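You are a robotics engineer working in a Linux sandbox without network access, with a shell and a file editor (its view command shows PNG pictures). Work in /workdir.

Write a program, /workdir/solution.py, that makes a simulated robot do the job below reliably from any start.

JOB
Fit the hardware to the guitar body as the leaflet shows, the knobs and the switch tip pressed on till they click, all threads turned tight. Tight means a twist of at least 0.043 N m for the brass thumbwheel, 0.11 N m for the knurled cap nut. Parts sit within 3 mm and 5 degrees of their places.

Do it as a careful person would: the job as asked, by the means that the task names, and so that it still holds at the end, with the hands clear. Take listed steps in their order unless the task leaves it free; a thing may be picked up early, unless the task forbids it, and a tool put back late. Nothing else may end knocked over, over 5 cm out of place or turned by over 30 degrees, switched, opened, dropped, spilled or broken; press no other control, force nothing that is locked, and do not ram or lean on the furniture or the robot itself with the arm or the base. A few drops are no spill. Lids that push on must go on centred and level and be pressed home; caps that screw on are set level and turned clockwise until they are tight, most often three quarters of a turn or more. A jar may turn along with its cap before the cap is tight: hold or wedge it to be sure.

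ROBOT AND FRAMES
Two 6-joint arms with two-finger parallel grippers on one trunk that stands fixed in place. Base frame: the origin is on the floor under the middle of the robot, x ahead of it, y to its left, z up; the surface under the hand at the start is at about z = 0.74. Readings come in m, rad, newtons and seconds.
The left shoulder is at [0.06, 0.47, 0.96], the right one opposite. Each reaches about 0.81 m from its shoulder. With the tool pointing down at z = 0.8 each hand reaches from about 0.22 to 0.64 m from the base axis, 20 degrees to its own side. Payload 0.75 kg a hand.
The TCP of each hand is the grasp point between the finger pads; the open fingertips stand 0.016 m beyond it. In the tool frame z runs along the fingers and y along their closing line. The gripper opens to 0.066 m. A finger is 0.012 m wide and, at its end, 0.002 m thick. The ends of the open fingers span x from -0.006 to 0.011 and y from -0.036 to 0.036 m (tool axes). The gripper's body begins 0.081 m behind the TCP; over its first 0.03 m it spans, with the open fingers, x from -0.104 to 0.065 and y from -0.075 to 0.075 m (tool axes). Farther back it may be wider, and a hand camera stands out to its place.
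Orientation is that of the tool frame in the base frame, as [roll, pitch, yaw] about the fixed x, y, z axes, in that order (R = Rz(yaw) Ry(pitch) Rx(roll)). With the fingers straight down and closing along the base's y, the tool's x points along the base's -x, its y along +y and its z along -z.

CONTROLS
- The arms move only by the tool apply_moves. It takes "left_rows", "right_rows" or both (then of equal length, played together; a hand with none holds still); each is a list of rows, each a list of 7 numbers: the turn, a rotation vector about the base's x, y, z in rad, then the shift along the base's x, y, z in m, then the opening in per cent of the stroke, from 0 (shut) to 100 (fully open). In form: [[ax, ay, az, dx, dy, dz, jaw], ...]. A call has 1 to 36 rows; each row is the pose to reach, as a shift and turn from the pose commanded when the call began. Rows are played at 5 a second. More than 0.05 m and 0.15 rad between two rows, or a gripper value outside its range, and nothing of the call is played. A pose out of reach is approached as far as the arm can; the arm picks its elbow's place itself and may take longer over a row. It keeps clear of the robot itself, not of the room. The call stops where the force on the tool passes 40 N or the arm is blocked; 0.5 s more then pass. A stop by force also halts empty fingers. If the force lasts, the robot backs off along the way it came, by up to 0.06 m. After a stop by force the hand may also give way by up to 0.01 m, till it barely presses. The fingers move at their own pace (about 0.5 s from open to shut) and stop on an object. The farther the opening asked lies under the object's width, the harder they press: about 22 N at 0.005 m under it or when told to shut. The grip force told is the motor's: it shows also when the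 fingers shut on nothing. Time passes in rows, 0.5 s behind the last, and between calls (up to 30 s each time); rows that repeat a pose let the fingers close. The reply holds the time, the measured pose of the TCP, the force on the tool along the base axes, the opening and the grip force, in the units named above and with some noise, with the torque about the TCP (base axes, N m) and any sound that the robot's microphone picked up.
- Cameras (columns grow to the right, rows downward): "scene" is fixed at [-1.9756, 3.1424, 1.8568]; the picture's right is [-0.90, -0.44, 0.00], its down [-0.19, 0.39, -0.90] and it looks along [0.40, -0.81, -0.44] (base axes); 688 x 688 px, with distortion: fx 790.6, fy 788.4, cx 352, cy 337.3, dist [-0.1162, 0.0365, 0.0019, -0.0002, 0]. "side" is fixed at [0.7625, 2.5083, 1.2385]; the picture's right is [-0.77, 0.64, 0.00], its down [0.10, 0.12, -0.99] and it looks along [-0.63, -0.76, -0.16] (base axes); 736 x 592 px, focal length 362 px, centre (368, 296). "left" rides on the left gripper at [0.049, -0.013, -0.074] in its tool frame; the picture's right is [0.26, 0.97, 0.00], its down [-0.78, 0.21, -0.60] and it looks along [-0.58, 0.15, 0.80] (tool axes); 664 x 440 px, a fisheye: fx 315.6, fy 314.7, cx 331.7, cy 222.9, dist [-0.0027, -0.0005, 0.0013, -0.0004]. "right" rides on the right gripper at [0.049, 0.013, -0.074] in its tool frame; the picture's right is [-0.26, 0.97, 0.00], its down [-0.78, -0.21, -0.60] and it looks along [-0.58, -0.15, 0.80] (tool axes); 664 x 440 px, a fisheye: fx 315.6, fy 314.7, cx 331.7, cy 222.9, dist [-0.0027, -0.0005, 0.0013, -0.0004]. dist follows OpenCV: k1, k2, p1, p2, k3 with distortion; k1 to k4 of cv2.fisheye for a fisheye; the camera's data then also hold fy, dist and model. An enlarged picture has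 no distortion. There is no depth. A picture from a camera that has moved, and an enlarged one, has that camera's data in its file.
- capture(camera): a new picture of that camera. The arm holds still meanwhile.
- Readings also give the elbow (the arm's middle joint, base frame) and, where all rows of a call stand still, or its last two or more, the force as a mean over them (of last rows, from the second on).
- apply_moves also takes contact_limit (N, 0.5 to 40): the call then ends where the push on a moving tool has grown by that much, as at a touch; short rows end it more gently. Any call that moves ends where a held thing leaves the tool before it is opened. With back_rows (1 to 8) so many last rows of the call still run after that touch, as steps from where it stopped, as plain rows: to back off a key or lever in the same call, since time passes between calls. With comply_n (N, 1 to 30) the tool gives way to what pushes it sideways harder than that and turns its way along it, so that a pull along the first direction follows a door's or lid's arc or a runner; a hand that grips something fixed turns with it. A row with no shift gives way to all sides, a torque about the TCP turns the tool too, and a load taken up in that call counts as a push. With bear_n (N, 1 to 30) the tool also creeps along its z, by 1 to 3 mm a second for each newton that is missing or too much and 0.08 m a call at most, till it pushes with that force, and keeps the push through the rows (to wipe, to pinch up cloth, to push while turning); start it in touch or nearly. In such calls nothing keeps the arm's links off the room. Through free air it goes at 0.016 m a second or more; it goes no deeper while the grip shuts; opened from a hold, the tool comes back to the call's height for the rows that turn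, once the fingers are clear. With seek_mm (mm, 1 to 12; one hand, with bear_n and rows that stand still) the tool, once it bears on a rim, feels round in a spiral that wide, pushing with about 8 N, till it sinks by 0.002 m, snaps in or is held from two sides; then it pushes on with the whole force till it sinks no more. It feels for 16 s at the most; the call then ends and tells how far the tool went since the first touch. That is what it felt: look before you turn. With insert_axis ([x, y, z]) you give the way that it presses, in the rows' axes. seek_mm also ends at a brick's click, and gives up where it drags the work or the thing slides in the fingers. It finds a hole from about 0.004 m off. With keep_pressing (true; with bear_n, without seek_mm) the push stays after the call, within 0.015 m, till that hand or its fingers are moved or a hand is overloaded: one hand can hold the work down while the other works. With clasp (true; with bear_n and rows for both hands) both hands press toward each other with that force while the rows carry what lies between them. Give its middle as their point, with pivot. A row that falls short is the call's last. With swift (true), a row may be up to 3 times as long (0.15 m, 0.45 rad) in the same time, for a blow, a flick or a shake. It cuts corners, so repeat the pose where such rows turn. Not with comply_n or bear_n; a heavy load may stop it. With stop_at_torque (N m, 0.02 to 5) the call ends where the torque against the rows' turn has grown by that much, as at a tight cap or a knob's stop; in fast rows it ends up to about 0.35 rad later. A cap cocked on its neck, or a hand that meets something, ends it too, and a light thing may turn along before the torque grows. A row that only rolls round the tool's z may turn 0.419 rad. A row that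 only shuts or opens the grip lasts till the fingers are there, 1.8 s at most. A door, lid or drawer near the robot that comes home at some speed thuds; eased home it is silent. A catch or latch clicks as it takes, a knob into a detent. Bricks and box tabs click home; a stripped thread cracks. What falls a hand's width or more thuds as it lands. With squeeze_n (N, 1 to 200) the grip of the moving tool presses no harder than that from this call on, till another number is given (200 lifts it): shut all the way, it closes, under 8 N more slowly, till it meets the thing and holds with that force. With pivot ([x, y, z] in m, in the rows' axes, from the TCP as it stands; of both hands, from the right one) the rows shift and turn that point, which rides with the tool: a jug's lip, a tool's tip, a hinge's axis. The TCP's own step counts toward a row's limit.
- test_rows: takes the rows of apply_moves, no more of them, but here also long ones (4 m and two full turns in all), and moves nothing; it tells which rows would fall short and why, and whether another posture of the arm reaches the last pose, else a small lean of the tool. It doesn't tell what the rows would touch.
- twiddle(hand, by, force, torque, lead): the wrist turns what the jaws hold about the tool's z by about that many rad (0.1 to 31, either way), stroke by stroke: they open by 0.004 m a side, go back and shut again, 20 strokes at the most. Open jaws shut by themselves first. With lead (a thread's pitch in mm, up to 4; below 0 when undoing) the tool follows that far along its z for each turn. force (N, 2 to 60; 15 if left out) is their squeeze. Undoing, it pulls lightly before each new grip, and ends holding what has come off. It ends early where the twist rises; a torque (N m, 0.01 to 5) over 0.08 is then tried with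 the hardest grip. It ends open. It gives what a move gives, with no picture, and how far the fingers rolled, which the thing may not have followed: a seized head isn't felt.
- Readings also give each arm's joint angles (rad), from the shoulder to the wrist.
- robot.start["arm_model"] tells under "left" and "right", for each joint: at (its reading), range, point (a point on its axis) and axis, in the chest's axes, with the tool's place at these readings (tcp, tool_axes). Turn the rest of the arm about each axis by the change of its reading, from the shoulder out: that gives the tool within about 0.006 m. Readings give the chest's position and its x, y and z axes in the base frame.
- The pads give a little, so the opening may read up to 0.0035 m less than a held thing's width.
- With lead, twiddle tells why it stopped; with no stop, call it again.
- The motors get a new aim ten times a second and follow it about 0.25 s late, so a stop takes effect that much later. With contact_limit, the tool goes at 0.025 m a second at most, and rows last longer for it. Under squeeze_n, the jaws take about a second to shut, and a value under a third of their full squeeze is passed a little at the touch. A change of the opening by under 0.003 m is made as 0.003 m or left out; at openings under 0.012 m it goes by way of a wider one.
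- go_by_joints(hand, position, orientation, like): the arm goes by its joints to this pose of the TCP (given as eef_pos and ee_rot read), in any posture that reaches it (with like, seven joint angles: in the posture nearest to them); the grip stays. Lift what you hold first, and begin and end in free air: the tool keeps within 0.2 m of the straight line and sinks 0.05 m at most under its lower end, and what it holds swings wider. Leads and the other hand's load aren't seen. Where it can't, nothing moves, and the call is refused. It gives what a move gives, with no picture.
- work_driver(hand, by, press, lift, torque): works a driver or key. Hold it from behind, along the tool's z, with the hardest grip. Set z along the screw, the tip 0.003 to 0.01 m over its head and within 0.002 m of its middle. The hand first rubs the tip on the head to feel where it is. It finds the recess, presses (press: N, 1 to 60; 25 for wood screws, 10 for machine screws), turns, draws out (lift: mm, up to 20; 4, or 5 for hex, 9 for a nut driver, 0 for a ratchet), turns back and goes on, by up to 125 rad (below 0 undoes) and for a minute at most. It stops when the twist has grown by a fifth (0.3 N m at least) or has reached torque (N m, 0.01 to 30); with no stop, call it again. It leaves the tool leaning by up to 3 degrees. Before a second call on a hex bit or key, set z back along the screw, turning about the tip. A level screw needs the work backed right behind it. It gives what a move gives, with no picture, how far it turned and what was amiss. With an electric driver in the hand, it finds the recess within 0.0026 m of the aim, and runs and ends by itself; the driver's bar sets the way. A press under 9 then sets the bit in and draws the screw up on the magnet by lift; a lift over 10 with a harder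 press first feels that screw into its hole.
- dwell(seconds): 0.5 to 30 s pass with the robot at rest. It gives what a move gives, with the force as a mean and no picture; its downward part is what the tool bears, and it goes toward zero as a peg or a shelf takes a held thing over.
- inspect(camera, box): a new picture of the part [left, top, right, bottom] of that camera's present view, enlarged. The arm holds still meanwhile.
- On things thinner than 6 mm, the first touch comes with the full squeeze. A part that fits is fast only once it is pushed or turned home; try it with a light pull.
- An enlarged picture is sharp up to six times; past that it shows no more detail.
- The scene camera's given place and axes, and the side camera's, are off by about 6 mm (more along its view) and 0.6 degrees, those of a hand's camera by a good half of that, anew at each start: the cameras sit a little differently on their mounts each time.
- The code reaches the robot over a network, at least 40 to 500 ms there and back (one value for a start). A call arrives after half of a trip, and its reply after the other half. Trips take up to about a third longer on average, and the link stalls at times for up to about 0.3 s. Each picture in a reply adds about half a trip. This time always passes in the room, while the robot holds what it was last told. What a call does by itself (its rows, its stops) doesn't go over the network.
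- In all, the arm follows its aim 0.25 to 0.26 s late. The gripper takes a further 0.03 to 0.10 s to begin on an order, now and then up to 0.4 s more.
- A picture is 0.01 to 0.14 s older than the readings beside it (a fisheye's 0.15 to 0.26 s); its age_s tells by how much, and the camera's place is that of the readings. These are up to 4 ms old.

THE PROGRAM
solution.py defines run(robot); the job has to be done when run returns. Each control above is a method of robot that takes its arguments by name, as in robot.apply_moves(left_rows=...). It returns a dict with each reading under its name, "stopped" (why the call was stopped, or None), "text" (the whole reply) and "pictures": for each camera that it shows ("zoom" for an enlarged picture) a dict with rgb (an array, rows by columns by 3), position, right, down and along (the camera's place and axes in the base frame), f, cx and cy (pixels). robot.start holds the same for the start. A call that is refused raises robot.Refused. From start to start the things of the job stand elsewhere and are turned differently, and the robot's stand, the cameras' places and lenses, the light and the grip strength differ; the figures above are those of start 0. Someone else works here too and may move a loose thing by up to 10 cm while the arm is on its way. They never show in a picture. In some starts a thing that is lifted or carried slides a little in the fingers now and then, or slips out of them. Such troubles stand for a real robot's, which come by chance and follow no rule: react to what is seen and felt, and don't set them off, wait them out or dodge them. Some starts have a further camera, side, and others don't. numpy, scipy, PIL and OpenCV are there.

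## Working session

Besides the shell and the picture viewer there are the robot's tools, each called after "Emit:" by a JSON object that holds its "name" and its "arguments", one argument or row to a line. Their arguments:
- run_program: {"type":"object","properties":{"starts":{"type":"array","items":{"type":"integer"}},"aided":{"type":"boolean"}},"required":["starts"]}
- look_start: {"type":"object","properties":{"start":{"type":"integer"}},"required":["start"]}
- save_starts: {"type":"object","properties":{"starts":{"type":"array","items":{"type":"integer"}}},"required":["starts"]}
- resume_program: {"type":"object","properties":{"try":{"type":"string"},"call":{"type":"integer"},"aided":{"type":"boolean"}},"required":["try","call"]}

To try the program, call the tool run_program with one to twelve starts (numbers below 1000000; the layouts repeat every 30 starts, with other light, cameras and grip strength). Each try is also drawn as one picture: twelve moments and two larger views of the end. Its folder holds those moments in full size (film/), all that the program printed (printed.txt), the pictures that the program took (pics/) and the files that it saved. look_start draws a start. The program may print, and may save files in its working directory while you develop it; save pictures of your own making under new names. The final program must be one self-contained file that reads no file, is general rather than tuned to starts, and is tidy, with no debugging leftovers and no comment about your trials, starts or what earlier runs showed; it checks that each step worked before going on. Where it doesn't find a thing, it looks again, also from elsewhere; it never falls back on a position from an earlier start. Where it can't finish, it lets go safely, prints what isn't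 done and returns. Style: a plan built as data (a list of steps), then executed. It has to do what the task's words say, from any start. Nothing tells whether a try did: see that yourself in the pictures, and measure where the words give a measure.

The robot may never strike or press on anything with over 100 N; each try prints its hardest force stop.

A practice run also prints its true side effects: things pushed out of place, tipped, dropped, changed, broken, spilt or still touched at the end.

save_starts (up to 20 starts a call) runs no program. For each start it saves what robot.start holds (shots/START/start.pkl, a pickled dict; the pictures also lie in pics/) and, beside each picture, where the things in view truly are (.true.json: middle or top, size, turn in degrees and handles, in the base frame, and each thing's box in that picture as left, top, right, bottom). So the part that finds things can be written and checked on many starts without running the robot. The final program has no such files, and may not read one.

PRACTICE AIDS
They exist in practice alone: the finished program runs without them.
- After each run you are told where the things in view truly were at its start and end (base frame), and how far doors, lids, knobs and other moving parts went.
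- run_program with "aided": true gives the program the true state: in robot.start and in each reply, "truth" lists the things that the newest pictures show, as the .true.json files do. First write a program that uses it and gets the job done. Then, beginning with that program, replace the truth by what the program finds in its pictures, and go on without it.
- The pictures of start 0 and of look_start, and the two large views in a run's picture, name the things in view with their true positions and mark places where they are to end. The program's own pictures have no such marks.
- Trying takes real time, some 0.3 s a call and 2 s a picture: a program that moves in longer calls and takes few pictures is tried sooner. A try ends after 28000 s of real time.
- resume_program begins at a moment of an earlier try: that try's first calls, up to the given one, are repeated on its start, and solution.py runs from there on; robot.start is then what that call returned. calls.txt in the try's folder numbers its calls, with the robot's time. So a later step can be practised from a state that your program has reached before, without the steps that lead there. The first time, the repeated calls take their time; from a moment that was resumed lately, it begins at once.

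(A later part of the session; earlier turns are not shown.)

```bash
cd /workdir; cat src/00_head.py src/10_picture.py src/20_hand.py src/30_guitar.py
```

```text
"""Fit the hardware to the guitar body, following the leaflet.

All lengths are in metres unless they are multiplied by MM; poses are 4 x 4 matrices.
"""
from contextlib import suppress
from dataclasses import dataclass
from itertools import islice
from typing import Callable

import cv2
import numpy as np
from scipy.ndimage import gaussian_filter1d
from scipy.spatial.transform import Rotation

MM = 0.001
DEG = np.pi / 180
X, Y, Z = np.eye(3)
DOWN = np.diag([-1.0, 1.0, -1.0])
TABLE_Z = 0.74


class Trouble(Exception):
    """A step did not work out."""


# ---------------------------------------------------------------- geometry

def unit(v):
    v = np.asarray(v, float)
    return v / np.maximum(np.linalg.norm(v, axis=-1, keepdims=True), 1e-12)


def norm(v):
    return float(np.linalg.norm(v))


def turn(vector):
    """Rotation matrix of a rotation vector."""
    return cv2.Rodrigues(np.array(vector, float))[0]


def turn_vector(matrix):
    return Rotation.from_matrix(matrix[:3, :3]).as_rotvec()


def turn_onto(a, b):
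    """The shortest rotation that takes the direction a to the direction b."""
    axis = np.cross(unit(a), unit(b))
    return turn(unit(axis) * np.arctan2(norm(axis), unit(a) @ unit(b)))


def angle_between(a, b):
    return float(np.arccos(np.clip(unit(a) @ unit(b), -1, 1)))


def wrap(angle):
    return (angle + np.pi) % (2 * np.pi) - np.pi


def pose(place=(0, 0, 0), rotation=None):
    out = np.eye(4)
    out[:3, 3] = place
    if rotation is not None:
        out[:3, :3] = rotation[:3, :3]
    return out


def flat_pose(x, y, z, yaw=0.0):
    return pose((x, y, z), turn(Z * yaw))


def yaw_of(frame):
    return float(np.arctan2(frame[1, 0], frame[0, 0]))


def inverse(frame):
    return pose(-frame[:3, :3].T @ frame[:3, 3], frame[:3, :3].T)


def carry(frame, points):
    return np.asarray(points, float) @ frame[:3, :3].T + frame[:3, 3]


def nudged(frame, step):
    """The frame shifted by step[:3] and turned about its own origin by step[3:], in outer axes."""
    return pose(frame[:3, 3] + step[:3], turn(step[3:]) @ frame[:3, :3])


def difference(target, frame):
    """The step with which nudged() takes the frame to the target."""
    return np.r_[target[:3, 3] - frame[:3, 3], turn_vector(target[:3, :3] @ frame[:3, :3].T)]


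def raised(frame, height):
    return pose(frame[:3, 3] + Z * height, frame)


def circle(centre, radius, angles):
    out = np.c_[np.cos(angles), np.sin(angles), np.zeros(len(angles))]
    return np.asarray(centre, float) + radius * out


def around(count):
    return np.arange(count) * 2 * np.pi / count


# ---------------------------------------------------------------- pictures and edge fitting

class Lens:
    """A pinhole or fisheye projection between camera coordinates and pixels."""

    def __init__(self, data):
        self.focal = np.array([data["f"], data.get("fy", data["f"])], float)
        self.centre = np.array([data["cx"], data["cy"]], float) - 0.5
        self.fisheye = np.array(data["dist"][:4]) if data.get("model") == "fisheye" else None
        self.size = np.array(data["rgb"].shape[1::-1])

    def bend(self, angle):
        return 1 + angle ** 2 * np.polyval(self.fisheye[::-1], angle ** 2)

    def pixels(self, points):
        points = np.atleast_2d(points)
        if self.fisheye is None:
            scale = 1 / np.maximum(points[:, 2], 1e-4)
        else:
            radius = np.maximum(np.hypot(points[:, 0], points[:, 1]), 1e-9)
            angle = np.arctan2(radius, points[:, 2])
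            scale = angle * self.bend(angle) / radius
        return points[:, :2] * scale[:, None] * self.focal + self.centre

    def rays(self, pixels):
        flat = (np.atleast_2d(pixels) - self.centre) / self.focal
        if self.fisheye is None:
            return unit(np.c_[flat, np.ones(len(flat))])
        radius = np.maximum(np.hypot(*flat.T), 1e-9)
        angle = radius / self.bend(radius / self.bend(radius))
        return np.c_[flat * (np.sin(angle) / radius)[:, None], np.cos(angle)]

    def shows(self, pixels, margin=4):
        return ((pixels > margin) & (pixels < self.size - 1 - margin)).all(1)


class Picture(Lens):
    """A picture with the place of its camera and the solids (camera frame) that block its view."""

    def __init__(self, data, camera=None, blockers=(), cloth=None):
        super().__init__(data)
        self.image = np.asarray(data["rgb"], np.float32)[..., :3]
        self.camera = camera
        self.blockers = list(blockers)
        self.cloth = cloth
        self.zoom = self.focal[0] / 315

    def colours(self, pixels, image=None):
        pixels = pixels.astype(np.float32)
        return cv2.remap(self.image if image is None else image, pixels[..., 0], pixels[..., 1],
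                         cv2.INTER_LINEAR, borderMode=cv2.BORDER_REPLICATE)

    def blocked(self, points, margin=0.012):
        out = points[:, 2] < 0.01
        for solid in self.blockers:
            out |= behind(points, solid, margin)
        return out

    def sight(self, points):
        """Which points of the room are in clear view, and their pixels."""
        points = carry(inverse(self.camera), points)
        pixels = self.pixels(points)
        seen = self.shows(pixels) & (unit(points)[:, 2] > 0.5)
        seen[seen] = ~self.blocked(points[seen], 0.03)
        return seen, pixels


def outline_of(points):
    """Indices, in order, of the camera-frame points that make the outline of their convex hull."""
    flat = points[:, :2] / np.maximum(points[:, 2:], 1e-3)
    return cv2.convexHull((flat * 1000).astype(np.float32), returnPoints=False).ravel()


def behind(points, solid, margin):
    """Which points appear inside a convex solid's outline, widened by an angle."""
    corners = solid[outline_of(solid)]
    walls = unit(np.cross(corners, np.roll(corners, -1, 0)))
    walls *= np.sign(walls @ corners.mean(0))[:, None]
    return (unit(points) @ walls.T).min(1) > -margin


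@dataclass
class Edges:
    """Points on edges, with the direction of each edge, its outer side and the colour inside it.

    A colour of zero stands for any contrast."""
    points: np.ndarray
    along: np.ndarray
    outward: np.ndarray
    colour: np.ndarray

    def __add__(self, other):
        return Edges(*(np.vstack(pair) for pair in zip(vars(self).values(), vars(other).values())))

    def only(self, keep):
        return Edges(*(column[keep] for column in vars(self).values()))

    def seen_from(self, frame):
        rotation = frame[:3, :3].T
        return Edges(carry(frame, self.points), self.along @ rotation, self.outward @ rotation,
                     self.colour)


ANY = (0, 0, 0)
BRIGHT = (0, 0.2, 0.8)
DARK = (-0.7, -0.3, 0)
GOLD = (0, 1, -0.6)
NO_EDGES = Edges(*np.zeros((4, 0, 3)))


def line_edges(start, end, outward, count, colour, spare=0.08):
    start, end = np.asarray(start, float), np.asarray(end, float)
    points = start + np.linspace(spare, 1 - spare, count)[:, None] * (end - start)
    return Edges(points, *(np.tile(np.asarray(v, float), (count, 1))
                           for v in (unit(end - start), outward, colour)))


def ring_edges(centre, radius, angles, colour):
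    outward = circle((0, 0, 0), 1, angles)
    return Edges(circle(centre, radius, angles), np.cross(Z, outward), outward,
                 np.tile(np.asarray(colour, float), (len(angles), 1)))


def silhouette_edges(solid, frame, count, colour):
    """The outline of a convex solid whose pose in the camera frame is given."""
    seen = carry(frame, solid)
    order = outline_of(seen)
    order = np.r_[order, order[0]]
    run = np.r_[0, np.cumsum(np.linalg.norm(np.diff(unit(seen[order]), axis=0), axis=1))]
    spots = (np.arange(count) + 0.5) / count * run[-1]
    side = np.searchsorted(run, spots) - 1
    share = (spots - run[side]) / (run[side + 1] - run[side])
    start, end = solid[order[side]], solid[order[side + 1]]
    points = start + share[:, None] * (end - start)
    outward = unit(np.cross(end - start, points - inverse(frame)[:3, 3]))
    outward *= np.sign(((points - solid.mean(0)) * outward).sum(1))[:, None]
    return Edges(points, unit(end - start), outward, np.tile(np.asarray(colour, float), (count, 1)))


def project_edges(picture, edges):
    """Of camera-frame edges: which are in view, their pixels and their outward picture normals."""
    pixels = picture.pixels(edges.points)
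    along = unit(picture.pixels(edges.points + 1e-4 * edges.along) - pixels)
    normals = np.c_[along[:, 1], -along[:, 0]]
    outward = picture.pixels(edges.points + 1e-4 * edges.outward) - pixels
    normals[(outward * normals).sum(1) < 0] *= -1
    keep = picture.shows(pixels) & ~picture.blocked(edges.points)
    return keep, pixels, normals


def edge_response(slopes, colour):
    """How strongly colour slopes (outward; edge, sample, channel) look like the wanted edges."""
    signed = -np.einsum("nsc,nc->ns", slopes, colour)
    free = ~colour.any(1)
    return np.where(free[:, None], np.linalg.norm(slopes, axis=2) / 1.7, signed)


def find_edges(picture, pixels, normals, colour, reach):
    """The offset along each normal of the best edge within reach, and its strength."""
    blur = max(1.0, picture.zoom / 4)
    half = int(np.ceil(reach + 3 * blur))
    steps = np.arange(-half, half + 1.0)
    sideways = np.c_[-normals[:, 1], normals[:, 0]]
    profile = sum(picture.colours((pixels + side * sideways)[:, None]
                                  + steps[:, None] * normals[:, None]) for side in (-1, 0, 1)) / 3
    response = edge_response(gaussian_filter1d(profile, blur, axis=1, order=1, mode="nearest"), colour)
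    response *= blur
    middle = response[:, 1:-1]
    peak = (middle >= response[:, 2:]) & (middle > response[:, :-2]) & (abs(steps[1:-1]) <= reach)
    merit = peak * np.sqrt(np.maximum(middle, 0)) * np.exp(-0.7 * (steps[1:-1] / reach) ** 2)
    best, row = merit.argmax(1) + 1, np.arange(len(pixels))
    before, top, after = (response[row, best + k] for k in (-1, 0, 1))
    fine = 0.5 * (before - after) / np.minimum(before - 2 * top + after, -1e-6)
    return steps[best] + np.clip(fine, -1, 1), np.where(merit.max(1) > 0, top, 0)


def best_shift(picture, edges, span, clip=10.0):
    """The turn of the view, within an angle, that best lays camera-frame edges on the picture."""
    keep, pixels, normals = project_edges(picture, edges)
    if keep.sum() < 6:
        return np.eye(3), -np.inf
    pixels, normals, colour = pixels[keep], normals[keep], edges.colour[keep]
    reach = span * picture.focal[0]
    blur = max(1.0, reach / 22)
    smooth = cv2.GaussianBlur(picture.image, (0, 0), blur)
    grid = np.linspace(-reach, reach, 2 * int(reach / blur) + 1)
    shifts = np.stack(np.meshgrid(grid, grid), -1).reshape(-1, 2)
    spots = pixels[:, None] + shifts
    slopes = (picture.colours(spots + blur * normals[:, None], smooth)
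              - picture.colours(spots - blur * normals[:, None], smooth)) / 2
    merit = np.clip(edge_response(slopes, colour), -0.3 * clip, clip).mean(0)
    middle = pixels.mean(0)
    return (turn_onto(picture.rays(middle)[0], picture.rays(middle + shifts[merit.argmax()])[0]),
            float(merit.max()))


@dataclass
class Fit:
    """A fitted pose (camera frame), the picture's information on it, and the edge points found or not."""
    frame: np.ndarray
    information: np.ndarray
    matched: int
    missed: int

    @property
    def share(self):
        return self.matched / max(1, self.matched + self.missed)


def fit_edges(picture, edges_at, start, expected, spread, reaches, faint=4.0):
    """Fit a pose in the camera frame to the picture's edges.

    edges_at(frame) gives the thing's edges in its own frame; expected and spread are the mean and
    covariance (of a nudge) known beforehand; reaches are the search widths in unenlarged pixels."""
    prior = np.linalg.inv(spread)
    frame, information, close = start, np.zeros((6, 6)), np.zeros(0, bool)
    grain = 0.3 * max(1.0, picture.zoom / 2)
    for reach in reaches:
        edges = edges_at(frame)
        keep, pixels, normals = project_edges(picture, edges.seen_from(frame))
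        if keep.sum() < 4:
            return Fit(frame, np.zeros((6, 6)), 0, 0)
        edges, pixels, normals = edges.only(keep), pixels[keep], normals[keep]
        reach = max(2.0, reach * picture.zoom)
        offset, strength = find_edges(picture, pixels, normals, edges.colour, reach)
        found = pixels + offset[:, None] * normals
        trust = np.clip(strength / faint - 0.5, 0, 1)

        def misses(trial):
            return ((picture.pixels(carry(trial, edges.points)) - found) * normals).sum(1)

        for _ in range(3):
            miss = misses(frame)
            slope = np.stack([misses(nudged(frame, 1e-6 * e)) - miss for e in np.eye(6)], 1) / 1e-6
            weight = trust / (1 + (miss / max(1.3 * grain, 0.2 * reach)) ** 2) / (2 * grain) ** 2
            information = slope.T @ (slope * weight[:, None])
            pull = slope.T @ (weight * miss) + prior @ difference(frame, expected)
            frame = nudged(frame, -np.linalg.solve(information + prior, pull))
        close = (trust > 0.3) & (abs(misses(frame)) < 3.5 * grain)
    return Fit(frame, information, int(close.sum()), int((~close).sum()))


def spread_of(shift, tilt, axes=None):
    """Covariance of a nudge from its standard deviations along and about the given axes."""
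    spread = np.diag(np.r_[np.broadcast_to(shift, 3), np.broadcast_to(tilt, 3)] ** 2)
    both = np.kron(np.eye(2), np.eye(3) if axes is None else axes[:3, :3])
    return both @ spread @ both.T


def lock_on(picture, edges_at, guess, span, spread, good=0.8):
    """Fit a pose that is only roughly known: turned by up to the span and somewhat off in distance."""
    middle = carry(guess, edges_at(guess).points.mean(0))
    trials = []
    for roll in np.arange(-1, 1.01, 2.5 * DEG / span)[::1] * span if span > 2.5 * DEG else [0.0]:
        for scale in (-0.3 * span, 0, 0.3 * span) if span > 2.5 * DEG else [0.0]:
            frame = pose(middle * scale, turn(unit(middle) * roll)) @ guess
            swing, merit = best_shift(picture, edges_at(frame).seen_from(frame), span)
            trials.append((merit, pose(rotation=swing) @ frame))
    best = None
    for _, frame in sorted(trials, key=lambda trial: -trial[0])[:4]:
        fit = fit_edges(picture, edges_at, frame, guess, spread, (5, 4, 3, 2, 1.5, 1, 0.7))
        if best is None or fit.matched > best.matched:
            best = fit
        if best.share > good:
            break
    return best


# ---------------------------------------------------------------- the hand and its camera

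FINGER_TIP, PAD_X = 15 * MM, 3 * MM
FINGER_SOLIDS = [np.array(corners) * MM for corners in (
    [(-1, 0, 15), (9, 0, 15), (9, 2, 15), (-30, 8, -58), (-30, 16, -58), (16, 17, -22),
     (21, 4, -38), (21, 24, -42)],
    [(27, 5, -45), (27, 26, -45), (27, 5, -57), (27, 28, -59), (15, 5, -64), (15, 36, -64),
     (-30, 8, -66), (-30, 36, -66), (21, 4, -38), (21, 24, -40)])]


def finger_solids(width):
    """Convex pieces of both fingers in the tool frame."""
    return [(solid + Y * width / 2) * (1, side, 1) for side in (1, -1) for solid in FINGER_SOLIDS]


def finger_points(width):
    """Points all over the lower part of both fingers in the tool frame."""
    up, across, out, side = np.meshgrid(np.arange(0, 41, 4), np.linspace(0, 1, 5), (0, 0.5, 1), (1, -1))
    x = -1 - 0.4 * up + across * (10 + 0.6 * up)
    return np.stack([x, side * (width / 2 / MM + out * (2 + 0.4 * up)), 15 - up], -1).reshape(-1, 3) * MM


BODY_POINTS = np.vstack(
    [np.stack(np.meshgrid(np.linspace(-104, 65, 12), np.linspace(-75, 75, 11), -81), -1).reshape(-1, 3),
     circle((49, 0, -68), 22, around(10))]
    + [circle((0, 0, z), 60, around(16)) for z in (-130, -170, -210, -240)]) * MM


def leaning(place, lean, azimuth):
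    """A tool pose whose fingers point forward along an azimuth by the lean, the camera behind them."""
    return pose(place, turn(Z * azimuth) @ turn(-Y * lean) @ DOWN)


def finger_edges(camera_side, width):
    """The finger edges that stand out against the table in the hand's camera."""
    dim = (-0.3, -1, 0)
    out = NO_EDGES
    for side in (1, -1):
        def at(x, y, z):
            return x * MM, side * (y * MM + width / 2), z * MM
        out += line_edges(at(-0.99, 0, 14.49), at(-13.94, 3.64, -21), -X, 10, dim, 0.05)
        out += line_edges(at(-0.99, 0, 14.49), at(8.9, 0, 14.55), Z, 6, dim, 0.2)
        out += line_edges(at(8.9, 2.02, 14.55), at(14.5, 14.8, -13.9), (1, side, 0), 10, dim, 0.06)
    return out


def calibrate_mount(picture, mount, width):
    """The camera's true place on the hand, from where the fingers appear in its picture."""
    edges = finger_edges(np.sign(mount[1, 3]), width)
    seen = edges.seen_from(inverse(mount))
    _, _, normals = project_edges(picture, seen)
    grid = np.arange(-10, 11) * MM
    shifts = np.stack(np.meshgrid(grid, grid, grid), -1).reshape(-1, 3)
    spots = picture.pixels((seen.points[:, None] + shifts).reshape(-1, 3)).reshape(len(normals), -1, 2)
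    smooth = cv2.GaussianBlur(picture.image[..., 1], (0, 0), 2)
    slope = (picture.colours(spots + normals[:, None], smooth)
             - picture.colours(spots - normals[:, None], smooth)) / 2
    start = pose(shifts[np.minimum(abs(slope), 5).sum(0).argmax()]) @ inverse(mount)
    fit = fit_edges(picture, lambda frame: edges, start, inverse(mount),
                    spread_of(3 * MM, 0.35 * DEG), (4, 2, 2), faint=3.0)
    return inverse(fit.frame), fit


# ---------------------------------------------------------------- the guitar body
# Its frame lies on the top face in the middle of the bridge pickup's cavity, y toward the neck.

BODY_HEIGHT = 42 * MM
BODY_OUTLINE = np.array([
    (0, -190), (-40, -186), (-75, -176), (-105, -160), (-130, -134), (-144, -104), (-148, -75),
    (-145, -45), (-135, -15), (-120, 12), (-105, 40), (-100, 62), (-103, 85), (-111, 115),
    (-118, 145), (-116, 168), (-105, 183), (-88, 188), (-75, 175), (-66, 161), (-48, 159),
    (-29, 173), (28, 176), (45, 170), (62, 178), (72, 203), (85, 218), (103, 217), (118, 203),
    (126, 170), (122, 135), (110, 105), (99, 65), (101, 35), (118, 3), (135, -27), (146, -55),
    (147, -80), (140, -115), (125, -142), (100, -163), (60, -181), (30, -188)]) * MM
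CAVITY_HALF = np.array([43.45, 17.95]) * MM
CAVITY_DEPTH = 14 * MM
CAVITIES = {"bridge cavity": np.array([0, 0, 0]) * MM, "neck cavity": np.array([0, 84, 0]) * MM}
POCKET_HALF, POCKET_START = 28 * MM, 114 * MM


@dataclass
class Pin:
    """An upright pin on the body: a base (flange or nut) with a shaft that ends in a small flat."""
    place: np.ndarray
    base_radius: float
    base_height: float
    radius: float
    height: float
    flat: float
    kind: str


def _pin(x, y, kind, *sizes):
    return Pin(np.array([x, y, 0]) * MM, *(np.array(sizes) * MM), kind)


PINS = {
    "near post": _pin(-37, -48, "screw", 4.92, 1.24, 2.5, 19.05, 1.47),
    "far post": _pin(37, -48, "screw", 4.92, 1.24, 2.5, 19.05, 1.47),
    "near stud": _pin(-41, -94, "screw", 6.94, 4.73, 3.0, 24.05, 2.06),
    "far stud": _pin(41, -94, "screw", 6.94, 4.73, 3.0, 24.05, 2.06),
    "first shaft": _pin(-108, -52, "pot", 6.42, 2.78, 3.0, 14.0, 2.2),
    "second shaft": _pin(-96, -116, "pot", 6.42, 2.78, 3.0, 14.0, 2.2),
    "lever": _pin(-88, 10, "switch", 10.87, 0.82, 2.0, 23.1, 1.16),
}


def pin_solids(pin):
    """Convex pieces of a pin that can hide what lies behind them."""
    pieces = [(pin.radius, pin.base_height, pin.height)]
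    if pin.kind == "switch":
        pieces += [(7 * MM, pin.base_height, 6 * MM), (5 * MM, pin.base_height, 14 * MM)]
    return [np.vstack([circle(pin.place + Z * z, radius, around(12)) for z in (low, high)])
            for radius, low, high in pieces]


def pin_edges(pin, eye):
    """The edges of a pin's base, and those of its shaft, seen from a place."""
    base, top = pin.place + Z * pin.base_height, pin.place + Z * pin.height
    away = np.arctan2(*(pin.place - eye)[1::-1])
    if pin.kind == "pot":
        corners = circle(base, pin.base_radius, around(6))
        foot = sum((line_edges(a, b, unit((a + b) / 2 - base), 2, BRIGHT, 0.3)
                    for a, b in zip(corners, np.roll(corners, -1, 0))), NO_EDGES)
        return foot, ring_edges(top, pin.flat, around(12), GOLD)
    foot = ring_edges(base, pin.base_radius, around(20 if pin.kind == "switch" else 12), BRIGHT)
    shaft = ring_edges(top, pin.flat, away + np.array([-0.5, 0, 0.5]), BRIGHT)
    if pin.kind == "screw":
        for side in circle((0, 0, 0), 1, away + np.array([-1, 1]) * np.pi / 2):
            rim = pin.place + pin.radius * side
            shaft += line_edges(rim + Z * pin.height * 0.55, rim + Z * pin.height * 0.85, side, 3,
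                                BRIGHT, 0)
    return foot, shaft


def cavity_edges(place):
    out = NO_EDGES
    for axis, count in ((0, 8), (1, 12)):
        normal, along = np.eye(3)[axis], np.eye(3)[1 - axis] * CAVITY_HALF[1 - axis]
        for side in (1, -1):
            middle = place + side * normal * CAVITY_HALF[axis]
            out += line_edges(middle - along, middle + along, side * normal, count, DARK)
    return out


def guitar_edges(frame, fitted):
    """The visible edges of the body, with the parts fitted to it, at a pose in the camera frame."""
    eye = inverse(frame)[:3, 3]
    low, high = sum((cavity_edges(place) for place in CAVITIES.values()), NO_EDGES), NO_EDGES
    for pin in PINS.values():
        foot, shaft = pin_edges(pin, eye)
        low, high = low + foot, high + shaft
    pocket = np.array([POCKET_HALF, POCKET_START, 0])
    low += line_edges(pocket * (-1, 1, 1), pocket, -Y, 8, ANY)
    for side in (1, -1):
        low += line_edges(pocket * (side, 1, 1), pocket * (side, 1, 1) + Y * 40 * MM, X * side, 4, ANY)

    def clear(edges, solids, margin):
        seen = carry(frame, edges.points)
        hidden = np.zeros(len(seen), bool)
        for solid in solids:
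            hidden |= behind(seen, carry(frame, solid), margin)
        return edges.only(~hidden)

    low = clear(low, [solid for pin in PINS.values() for solid in pin_solids(pin)], 0.004)
    out = clear(low + high, [part.envelope for part in fitted], 0.012)
    for part in fitted:
        if part.kind.rings is POLES:
            out += part.kind.marks(frame @ part.frame).only(slice(None, None, 3)).seen_from(part.frame)
    return out
```

```bash
cd /workdir; cat src/35_parts.py src/36_colour.py src/37_recognise.py src/40_kin.py
```

```text
# ---------------------------------------------------------------- the loose parts
# A part's frame lies in the middle of its foot, with z up and x along its length.

def lathe(*profile):
    """Points on a turned part, from pairs of radius and height in mm."""
    return np.vstack([circle(Z * z, radius, around(32)) for radius, z in profile]) * MM


def slab(half_length, half_width, corner, height, chamfer):
    """Points on a block with round corners, from its sizes in mm."""
    quarter = np.linspace(-1, 1, 7) * np.pi / 4
    return np.vstack([circle((x * (half_length - corner), y * (half_width - corner), z),
                             corner - inset, np.arctan2(y, x) + quarter)
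                      for inset, z in ((0, 0), (0, height - chamfer), (chamfer, height))
                      for x in (1, -1) for y in (1, -1)]) * MM


@dataclass(eq=False)
class Kind:
    """A kind of part. Its rings are circles on its top or foot: x, height and radius in mm.

    The fingertips stay at grip_height over its foot. A crest stands up between a bar's holes."""
    name: str
    side: str
    colours: list
    solid: np.ndarray
    rings: list
    grip_height: float
    crest: float = 0.0

    def __post_init__(self):
        self.half_length, self.half_width, self.height = self.solid.max(0)
        self.round = self.half_length < 1.1 * self.half_width
        self.middle = Z * self.height / 2

    def outline(self, frame):
        """Its outline at a pose in the camera frame. Chrome flanks mirror the table and hardly show."""
        from_above = unit(inverse(frame)[:3, 3])[2] > 0.4
        solid = self.solid[self.solid[:, 2] > 0] if self.crest and from_above else self.solid
        return silhouette_edges(solid, frame, 60, ANY)

    def marks(self, frame):
        """Those of its rings that face the camera."""
        out, eye = NO_EDGES, inverse(frame)[:3, 3]
        for x, height, radius in self.rings:
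            centre = np.array([x, 0, height]) * MM
            if unit(eye - centre)[2] * (1 if height else -1) > 0.25:
                out += ring_edges(centre, radius * MM, around(12 if radius < 5 else 20), ANY)
        return out

    def edges(self, frame):
        return self.outline(frame) + self.marks(frame)

    def attitudes(self, yaw):
        """The ways in which it can come to rest, upright ones first."""
        if self.round:
            return ([np.eye(3)] + [turn(X * np.pi)] * (self is not WHEEL)
                    + [turn(Z * angle) @ turn(Y * np.pi / 2) for angle in around(12)])
        return [turn(Z * (yaw + twist * DEG)) @ turn(X * roll * DEG)
                for roll in (0, 90, -90, 180)[:3 if self.crest else 4] for twist in (0, -6, 6)]

    def resting(self, place, rotation, floor):
        """Its pose with its middle over a place and its lowest point on a floor."""
        frame = pose(np.r_[place[:2], 0] - rotation @ self.middle, rotation)
        return raised(frame, floor - carry(frame, self.solid)[:, 2].min())


PICKUP_SOLID = slab(43.1, 17.5, 5, 25, 1)
POLES = [(10.3 * i, 25.6, 2.4) for i in np.arange(6) - 2.5]

WHEEL = Kind("thumbwheel", "right", ["gold"], lathe((9.1, 0), (9.55, 0.5), (9.55, 6.9), (9.1, 7.4)),
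             [(0, z, radius) for z in (0, 7.4) for radius in (3.58, 9.1)], 1 * MM)
NUT = Kind("cap nut", "right", ["chrome"], lathe((9, 0), (8.8, 9.7), (8, 11.2), (3.7, 12.8)),
           [(0, 0, 3.3)], 2 * MM)
KNOB = Kind("knob", "right", ["black"], lathe((11.36, 0), (11.4, 13.6), (10.2, 15.3), (5.8, 16.4)),
            [(0, 0, 3.3)], 3.5 * MM)
TIP = Kind("switch tip", "right", ["cream"], lathe((5.5, 0), (5.6, 12.6), (4.8, 15), (2.7, 16.6)),
           [(0, 0, 2.3)], 3 * MM)
BRIDGE = Kind("bridge", "left", ["chrome", "cream", "gold"], slab(44, 6.9, 6.89, 9, 0.7),
              [(x, z, 2.8) for x in (-37, 37) for z in (0, 9)], 1.5 * MM, 5 * MM)
TAILPIECE = Kind("tailpiece", "left", ["chrome", "cream", "gold"], slab(51, 8.75, 8.74, 11.7, 0.8),
                 [(x, z, 3.3) for x in (-41, 41) for z in (0, 11.7)], 2 * MM, 3.3 * MM)
CREAM_PICKUP = Kind("cream pickup", "left", ["cream"], PICKUP_SOLID, POLES, 14.5 * MM)
BLACK_PICKUP = Kind("black pickup", "left", ["black"], PICKUP_SOLID, POLES, 14.5 * MM)
LOOKALIKES = [[CREAM_PICKUP], [BLACK_PICKUP], [TAILPIECE, BRIDGE], [KNOB], [WHEEL], [NUT, TIP]]


@dataclass(eq=False)
class Part:
    """A part at a pose, and how well the pictures bear that out."""
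    kind: Kind
    frame: np.ndarray
    merit: float = 1.0

    @property
    def middle(self):
        return carry(self.frame, self.kind.middle)

    @property
    def solid(self):
        return carry(self.frame, self.kind.solid)

    @property
    def envelope(self):
        """A convex solid that takes in its crest, too."""
        crest = self.kind.solid[self.kind.solid[:, 2] > 0] * (0.68, 0.8, 1) + Z * self.kind.crest
        return carry(self.frame, np.vstack([self.kind.solid, crest]))

    @property
    def tilt(self):
        return angle_between(self.frame[:3, 2], Z)

    @property
    def lying(self):
        return abs(self.frame[2, 2]) < 0.6

    @property
    def heading(self):
        """The azimuth of the line across which it is gripped; any will do for a standing round part."""
        if self.kind.round:
            return float(np.arctan2(self.frame[1, 2], self.frame[0, 2])) if self.lying else 0.0
        return yaw_of(self.frame)

    @property
    def width(self):
        return self.kind.height + self.kind.crest / 2 if self.lying and not self.kind.round else (
            2 * self.kind.half_width)

    def seen_from(self, frame):
        return Part(self.kind, frame @ self.frame, self.merit)

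    def surroundings(self, margin):
        """Points that frame the part for an enlarged picture."""
        return np.vstack([self.solid[::4] + margin * way for way in (X, -X, Y, -Y)])


# ---------------------------------------------------------------- colours
# A tone is the logarithm of green, of red over green and of blue over green, less the cloth's.

COLOURS = {"cloth": (0, 0, 0), "cream": (0.65, 0.28, -0.01), "chrome": (0.6, 0.245, 0.11),
           "black": (-0.58, 0.25, 0.125), "gold": (0.3, 0.46, -0.63), "board": (0.3, 0.44, -0.21),
           "body": (0.03, 0.66, -0.15), "flank": (-0.45, 0.81, -0.6)}
TONE_SCALE = np.array([0.3, 0.06, 0.06], np.float32)


def tones(rgb):
    red, green, blue = np.moveaxis(np.log(rgb + 4), -1, 0)
    return np.stack([green, red - green, blue - green], -1)


def cloth_tone(picture):
    """The tone of the cloth, which is the greenest thing on the table."""
    x, y = np.meshgrid(np.arange(0.22, 0.75, 0.01), np.arange(-0.55, 0.55, 0.01))
    seen, pixels = picture.sight(np.c_[x.ravel(), y.ravel(), np.full(x.size, TABLE_Z)])
    samples = tones(picture.colours(pixels[seen][None], cv2.GaussianBlur(picture.image, (0, 0), 1.5))[0])
    return np.median(samples[samples[:, 1] < np.percentile(samples[:, 1], 15) + 0.12], 0)


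def colour_shares(rgb, cloth):
    """For each of the COLOURS, how much every pixel looks like it."""
    scaled = (tones(rgb) - cloth) / TONE_SCALE
    likeness = np.array([1 / (1 + ((scaled - np.float32(tone) / TONE_SCALE) ** 2).sum(-1))
                         for tone in COLOURS.values()], np.float32)
    likeness *= likeness * likeness
    return dict(zip(COLOURS, likeness / likeness.sum(0)))


# ---------------------------------------------------------------- parts in close pictures

def colour_match(picture, part):
    """How much of what is in view of a part has its colours."""
    solid = part.solid[::3]
    seen, pixels = picture.sight(np.vstack([part.middle + share * (solid - part.middle)
                                            for share in (0.3, 0.55, 0.8)]))
    if not seen.any():
        return 0.0
    shares = colour_shares(picture.colours(pixels[seen][None])[0], picture.cloth)
    return float(sum(shares[colour] for colour in part.kind.colours).mean())


def refined(picture, part, spread, axes=np.eye(4), reaches=(6, 4, 3, 2, 1.5, 1)):
    """A part fitted to a picture. spread holds the doubts of its place and its turn in the given axes."""
    to_camera = inverse(picture.camera)
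    start = to_camera @ part.frame
    fit = fit_edges(picture, part.kind.edges, start, start, spread_of(*spread, to_camera @ axes),
                    reaches, faint=2.0)
    fixed = spread_of(0.01 * MM, 0.01 * DEG)
    outline, marks = (fit_edges(picture, edges_at, fit.frame, fit.frame, fixed, [1], faint)
                      for edges_at, faint in ((part.kind.outline, 2.0), (part.kind.marks, 3.5)))
    part = Part(part.kind, picture.camera @ fit.frame)
    part.merit = outline.share * min(1, outline.matched / 15)
    if marks.matched + marks.missed:
        part.merit += (0.6 if part.kind.round else 1.0) * (marks.share - 0.5)
    part.merit *= min(1, 0.2 + 2.5 * colour_match(picture, part))
    return part


def slid(picture, part, edges_at, reach):
    """A part moved, level and within reach, to where its edges fit a picture best."""
    seen = inverse(picture.camera) @ part.frame
    middle = carry(seen, part.kind.middle)
    swing, merit = best_shift(picture, edges_at(seen).seen_from(seen), reach / norm(middle), 6.0)
    eye, ray = picture.camera[:3, 3], picture.camera[:3, :3] @ swing @ middle
    shift = eye + ray * (part.middle[2] - eye[2]) / ray[2] - part.middle
    return Part(part.kind, pose(shift) @ part.frame, merit)


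def settled(picture, part, uneven=0.0):
    """A part fitted to a picture as resting on a floor, which may be uneven by some height."""
    rolls = part.kind.round and part.lying
    tilt = 15 * DEG if uneven else 3 * DEG if rolls else 0.7 * DEG
    part = refined(picture, part, ((4 * MM, 4 * MM, 1.3 * MM + uneven / 2),
                                   (tilt, tilt, 12 * DEG if rolls else 4 * DEG)))
    part.merit -= 0.12 * bool(uneven)
    return part


def likelihood(part):
    return part.merit + 0.06 * (part.tilt < 5 * DEG)


def readings(picture, guess, floors, reach):
    """What may lie near a guess in a close picture, on one of the floors: the likeliest parts."""
    found = []
    for kind in [NUT, TIP] if guess.kind in (NUT, TIP) else [guess.kind]:
        trials = [Part(kind, kind.resting(guess.middle, rotation, floors[0]))
                  for rotation in kind.attitudes(yaw_of(guess.frame))]
        trials = ([slid(picture, trials[0], kind.outline, reach)]
                  + sorted((slid(picture, trial, kind.edges, reach) for trial in trials),
                           key=lambda trial: -trial.merit - 1.0 * (trial.tilt < DEG))[:5])
        for trial in trials:
            ray = trial.middle - picture.camera[:3, 3]
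            for floor in floors:
                found.append(settled(picture, Part(kind, pose(ray * (floor - floors[0]) / ray[2]) @ trial.frame)))
            if len(floors) > 1:
                found.append(settled(picture, trial, np.ptp(floors)))
    return sorted(found, key=likelihood)[::-1]


def agreed(pictures, parts):
    """The one of several parts that fits all the pictures best."""
    def checked(part):
        fits = [refined(picture, part, (1 * MM, 3 * DEG), reaches=(4, 3, 2, 1)) for picture in pictures]
        middle = np.mean([fit.middle for fit in fits], 0)
        step = np.mean([difference(fit.frame, part.frame) for fit in fits], 0)
        scatter = max(norm(fit.middle - middle) for fit in fits)
        return Part(part.kind, nudged(part.frame, step), np.mean([fit.merit for fit in fits]) - 30 * scatter)

    return max(map(checked, parts), key=likelihood)


def in_hand(picture, part, tool):
    """A held part fitted to a picture, allowing for its having slid or swung in the fingers."""
    steady = refined(picture, part, ((1 * MM, 0.4 * MM, 1.3 * MM), np.array([0.7, 3, 0.7]) * DEG), tool)
    if steady.merit > (0.8 if part.kind.round else 1.1):
        return steady
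    pinch = carry(tool, (PAD_X, 0, FINGER_TIP - 4 * MM))
    swung = [part.seen_from(pose(pinch) @ pose(rotation=turn(tool[:3, 1] * swing * DEG)) @ pose(-pinch))
             for swing in (0, 7, -7, 15, -15)]
    trials = [slid(picture, Part(trial.kind, raised(trial.frame, -drop * MM)), trial.kind.edges, 1.5 * MM)
              for trial in swung for drop in (-3, 0, 3, 6)]
    moved = [refined(picture, trial, ((1.5 * MM, 0.4 * MM, 2.5 * MM), np.array([1, 6, 1]) * DEG), tool)
             for trial in sorted(trials, key=lambda trial: -trial.merit)[:3]]
    return max([steady] + moved, key=lambda fit: fit.merit + 0.1 * (fit is steady))


# ---------------------------------------------------------------- arm kinematics

MOVING_JOINTS = [0, 1, 3, 4, 5, 6]


class Chain:
    """The six joints of an arm, from the model that the robot gives at the start."""

    def __init__(self, model, chest):
        def column(name):
            return np.array(model[name], float)[MOVING_JOINTS]
        self.at, self.limits, self.axes = column("at"), column("range"), unit(column("axis"))
        self.points = carry(chest, column("point"))
        self.axes = self.axes @ chest[:3, :3].T
        self.tool = chest @ pose(model["tcp"], Rotation.from_matrix(np.transpose(model["tool_axes"])).as_matrix())
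        self.shoulder = self.points[1]

    def links(self, joints):
        """The tool's pose, and every joint's axis and a point on it."""
        frame, axes, points = np.eye(4), np.zeros((6, 3)), np.zeros((6, 3))
        for i in range(6):
            axes[i], points[i] = frame[:3, :3] @ self.axes[i], carry(frame, self.points[i])
            rotation = turn(self.axes[i] * (joints[i] - self.at[i]))
            frame = frame @ pose(self.points[i] - rotation @ self.points[i], rotation)
        return frame @ self.tool, axes, points

    def forward(self, joints):
        return self.links(joints)[0]

    def jacobian(self, joints):
        tool, axes, points = self.links(joints)
        return np.c_[np.cross(axes, tool[:3, 3] - points), axes].T

    def solve(self, target, joints):
        """The joint angles for a pose, nearest to the given ones, and how far they miss it."""
        joints = np.array(joints, float)
        for _ in range(50):
            miss = difference(target, self.forward(joints))
            if abs(miss).max() < 1e-6:
                break
            slope = self.jacobian(joints)
            step = np.linalg.solve(slope.T @ slope + 1e-6 * np.eye(6), slope.T @ miss)
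            joints = np.clip(joints + step * min(1, 0.3 / abs(step).max()), *self.limits.T)
        return joints, float(abs(miss).max())
```

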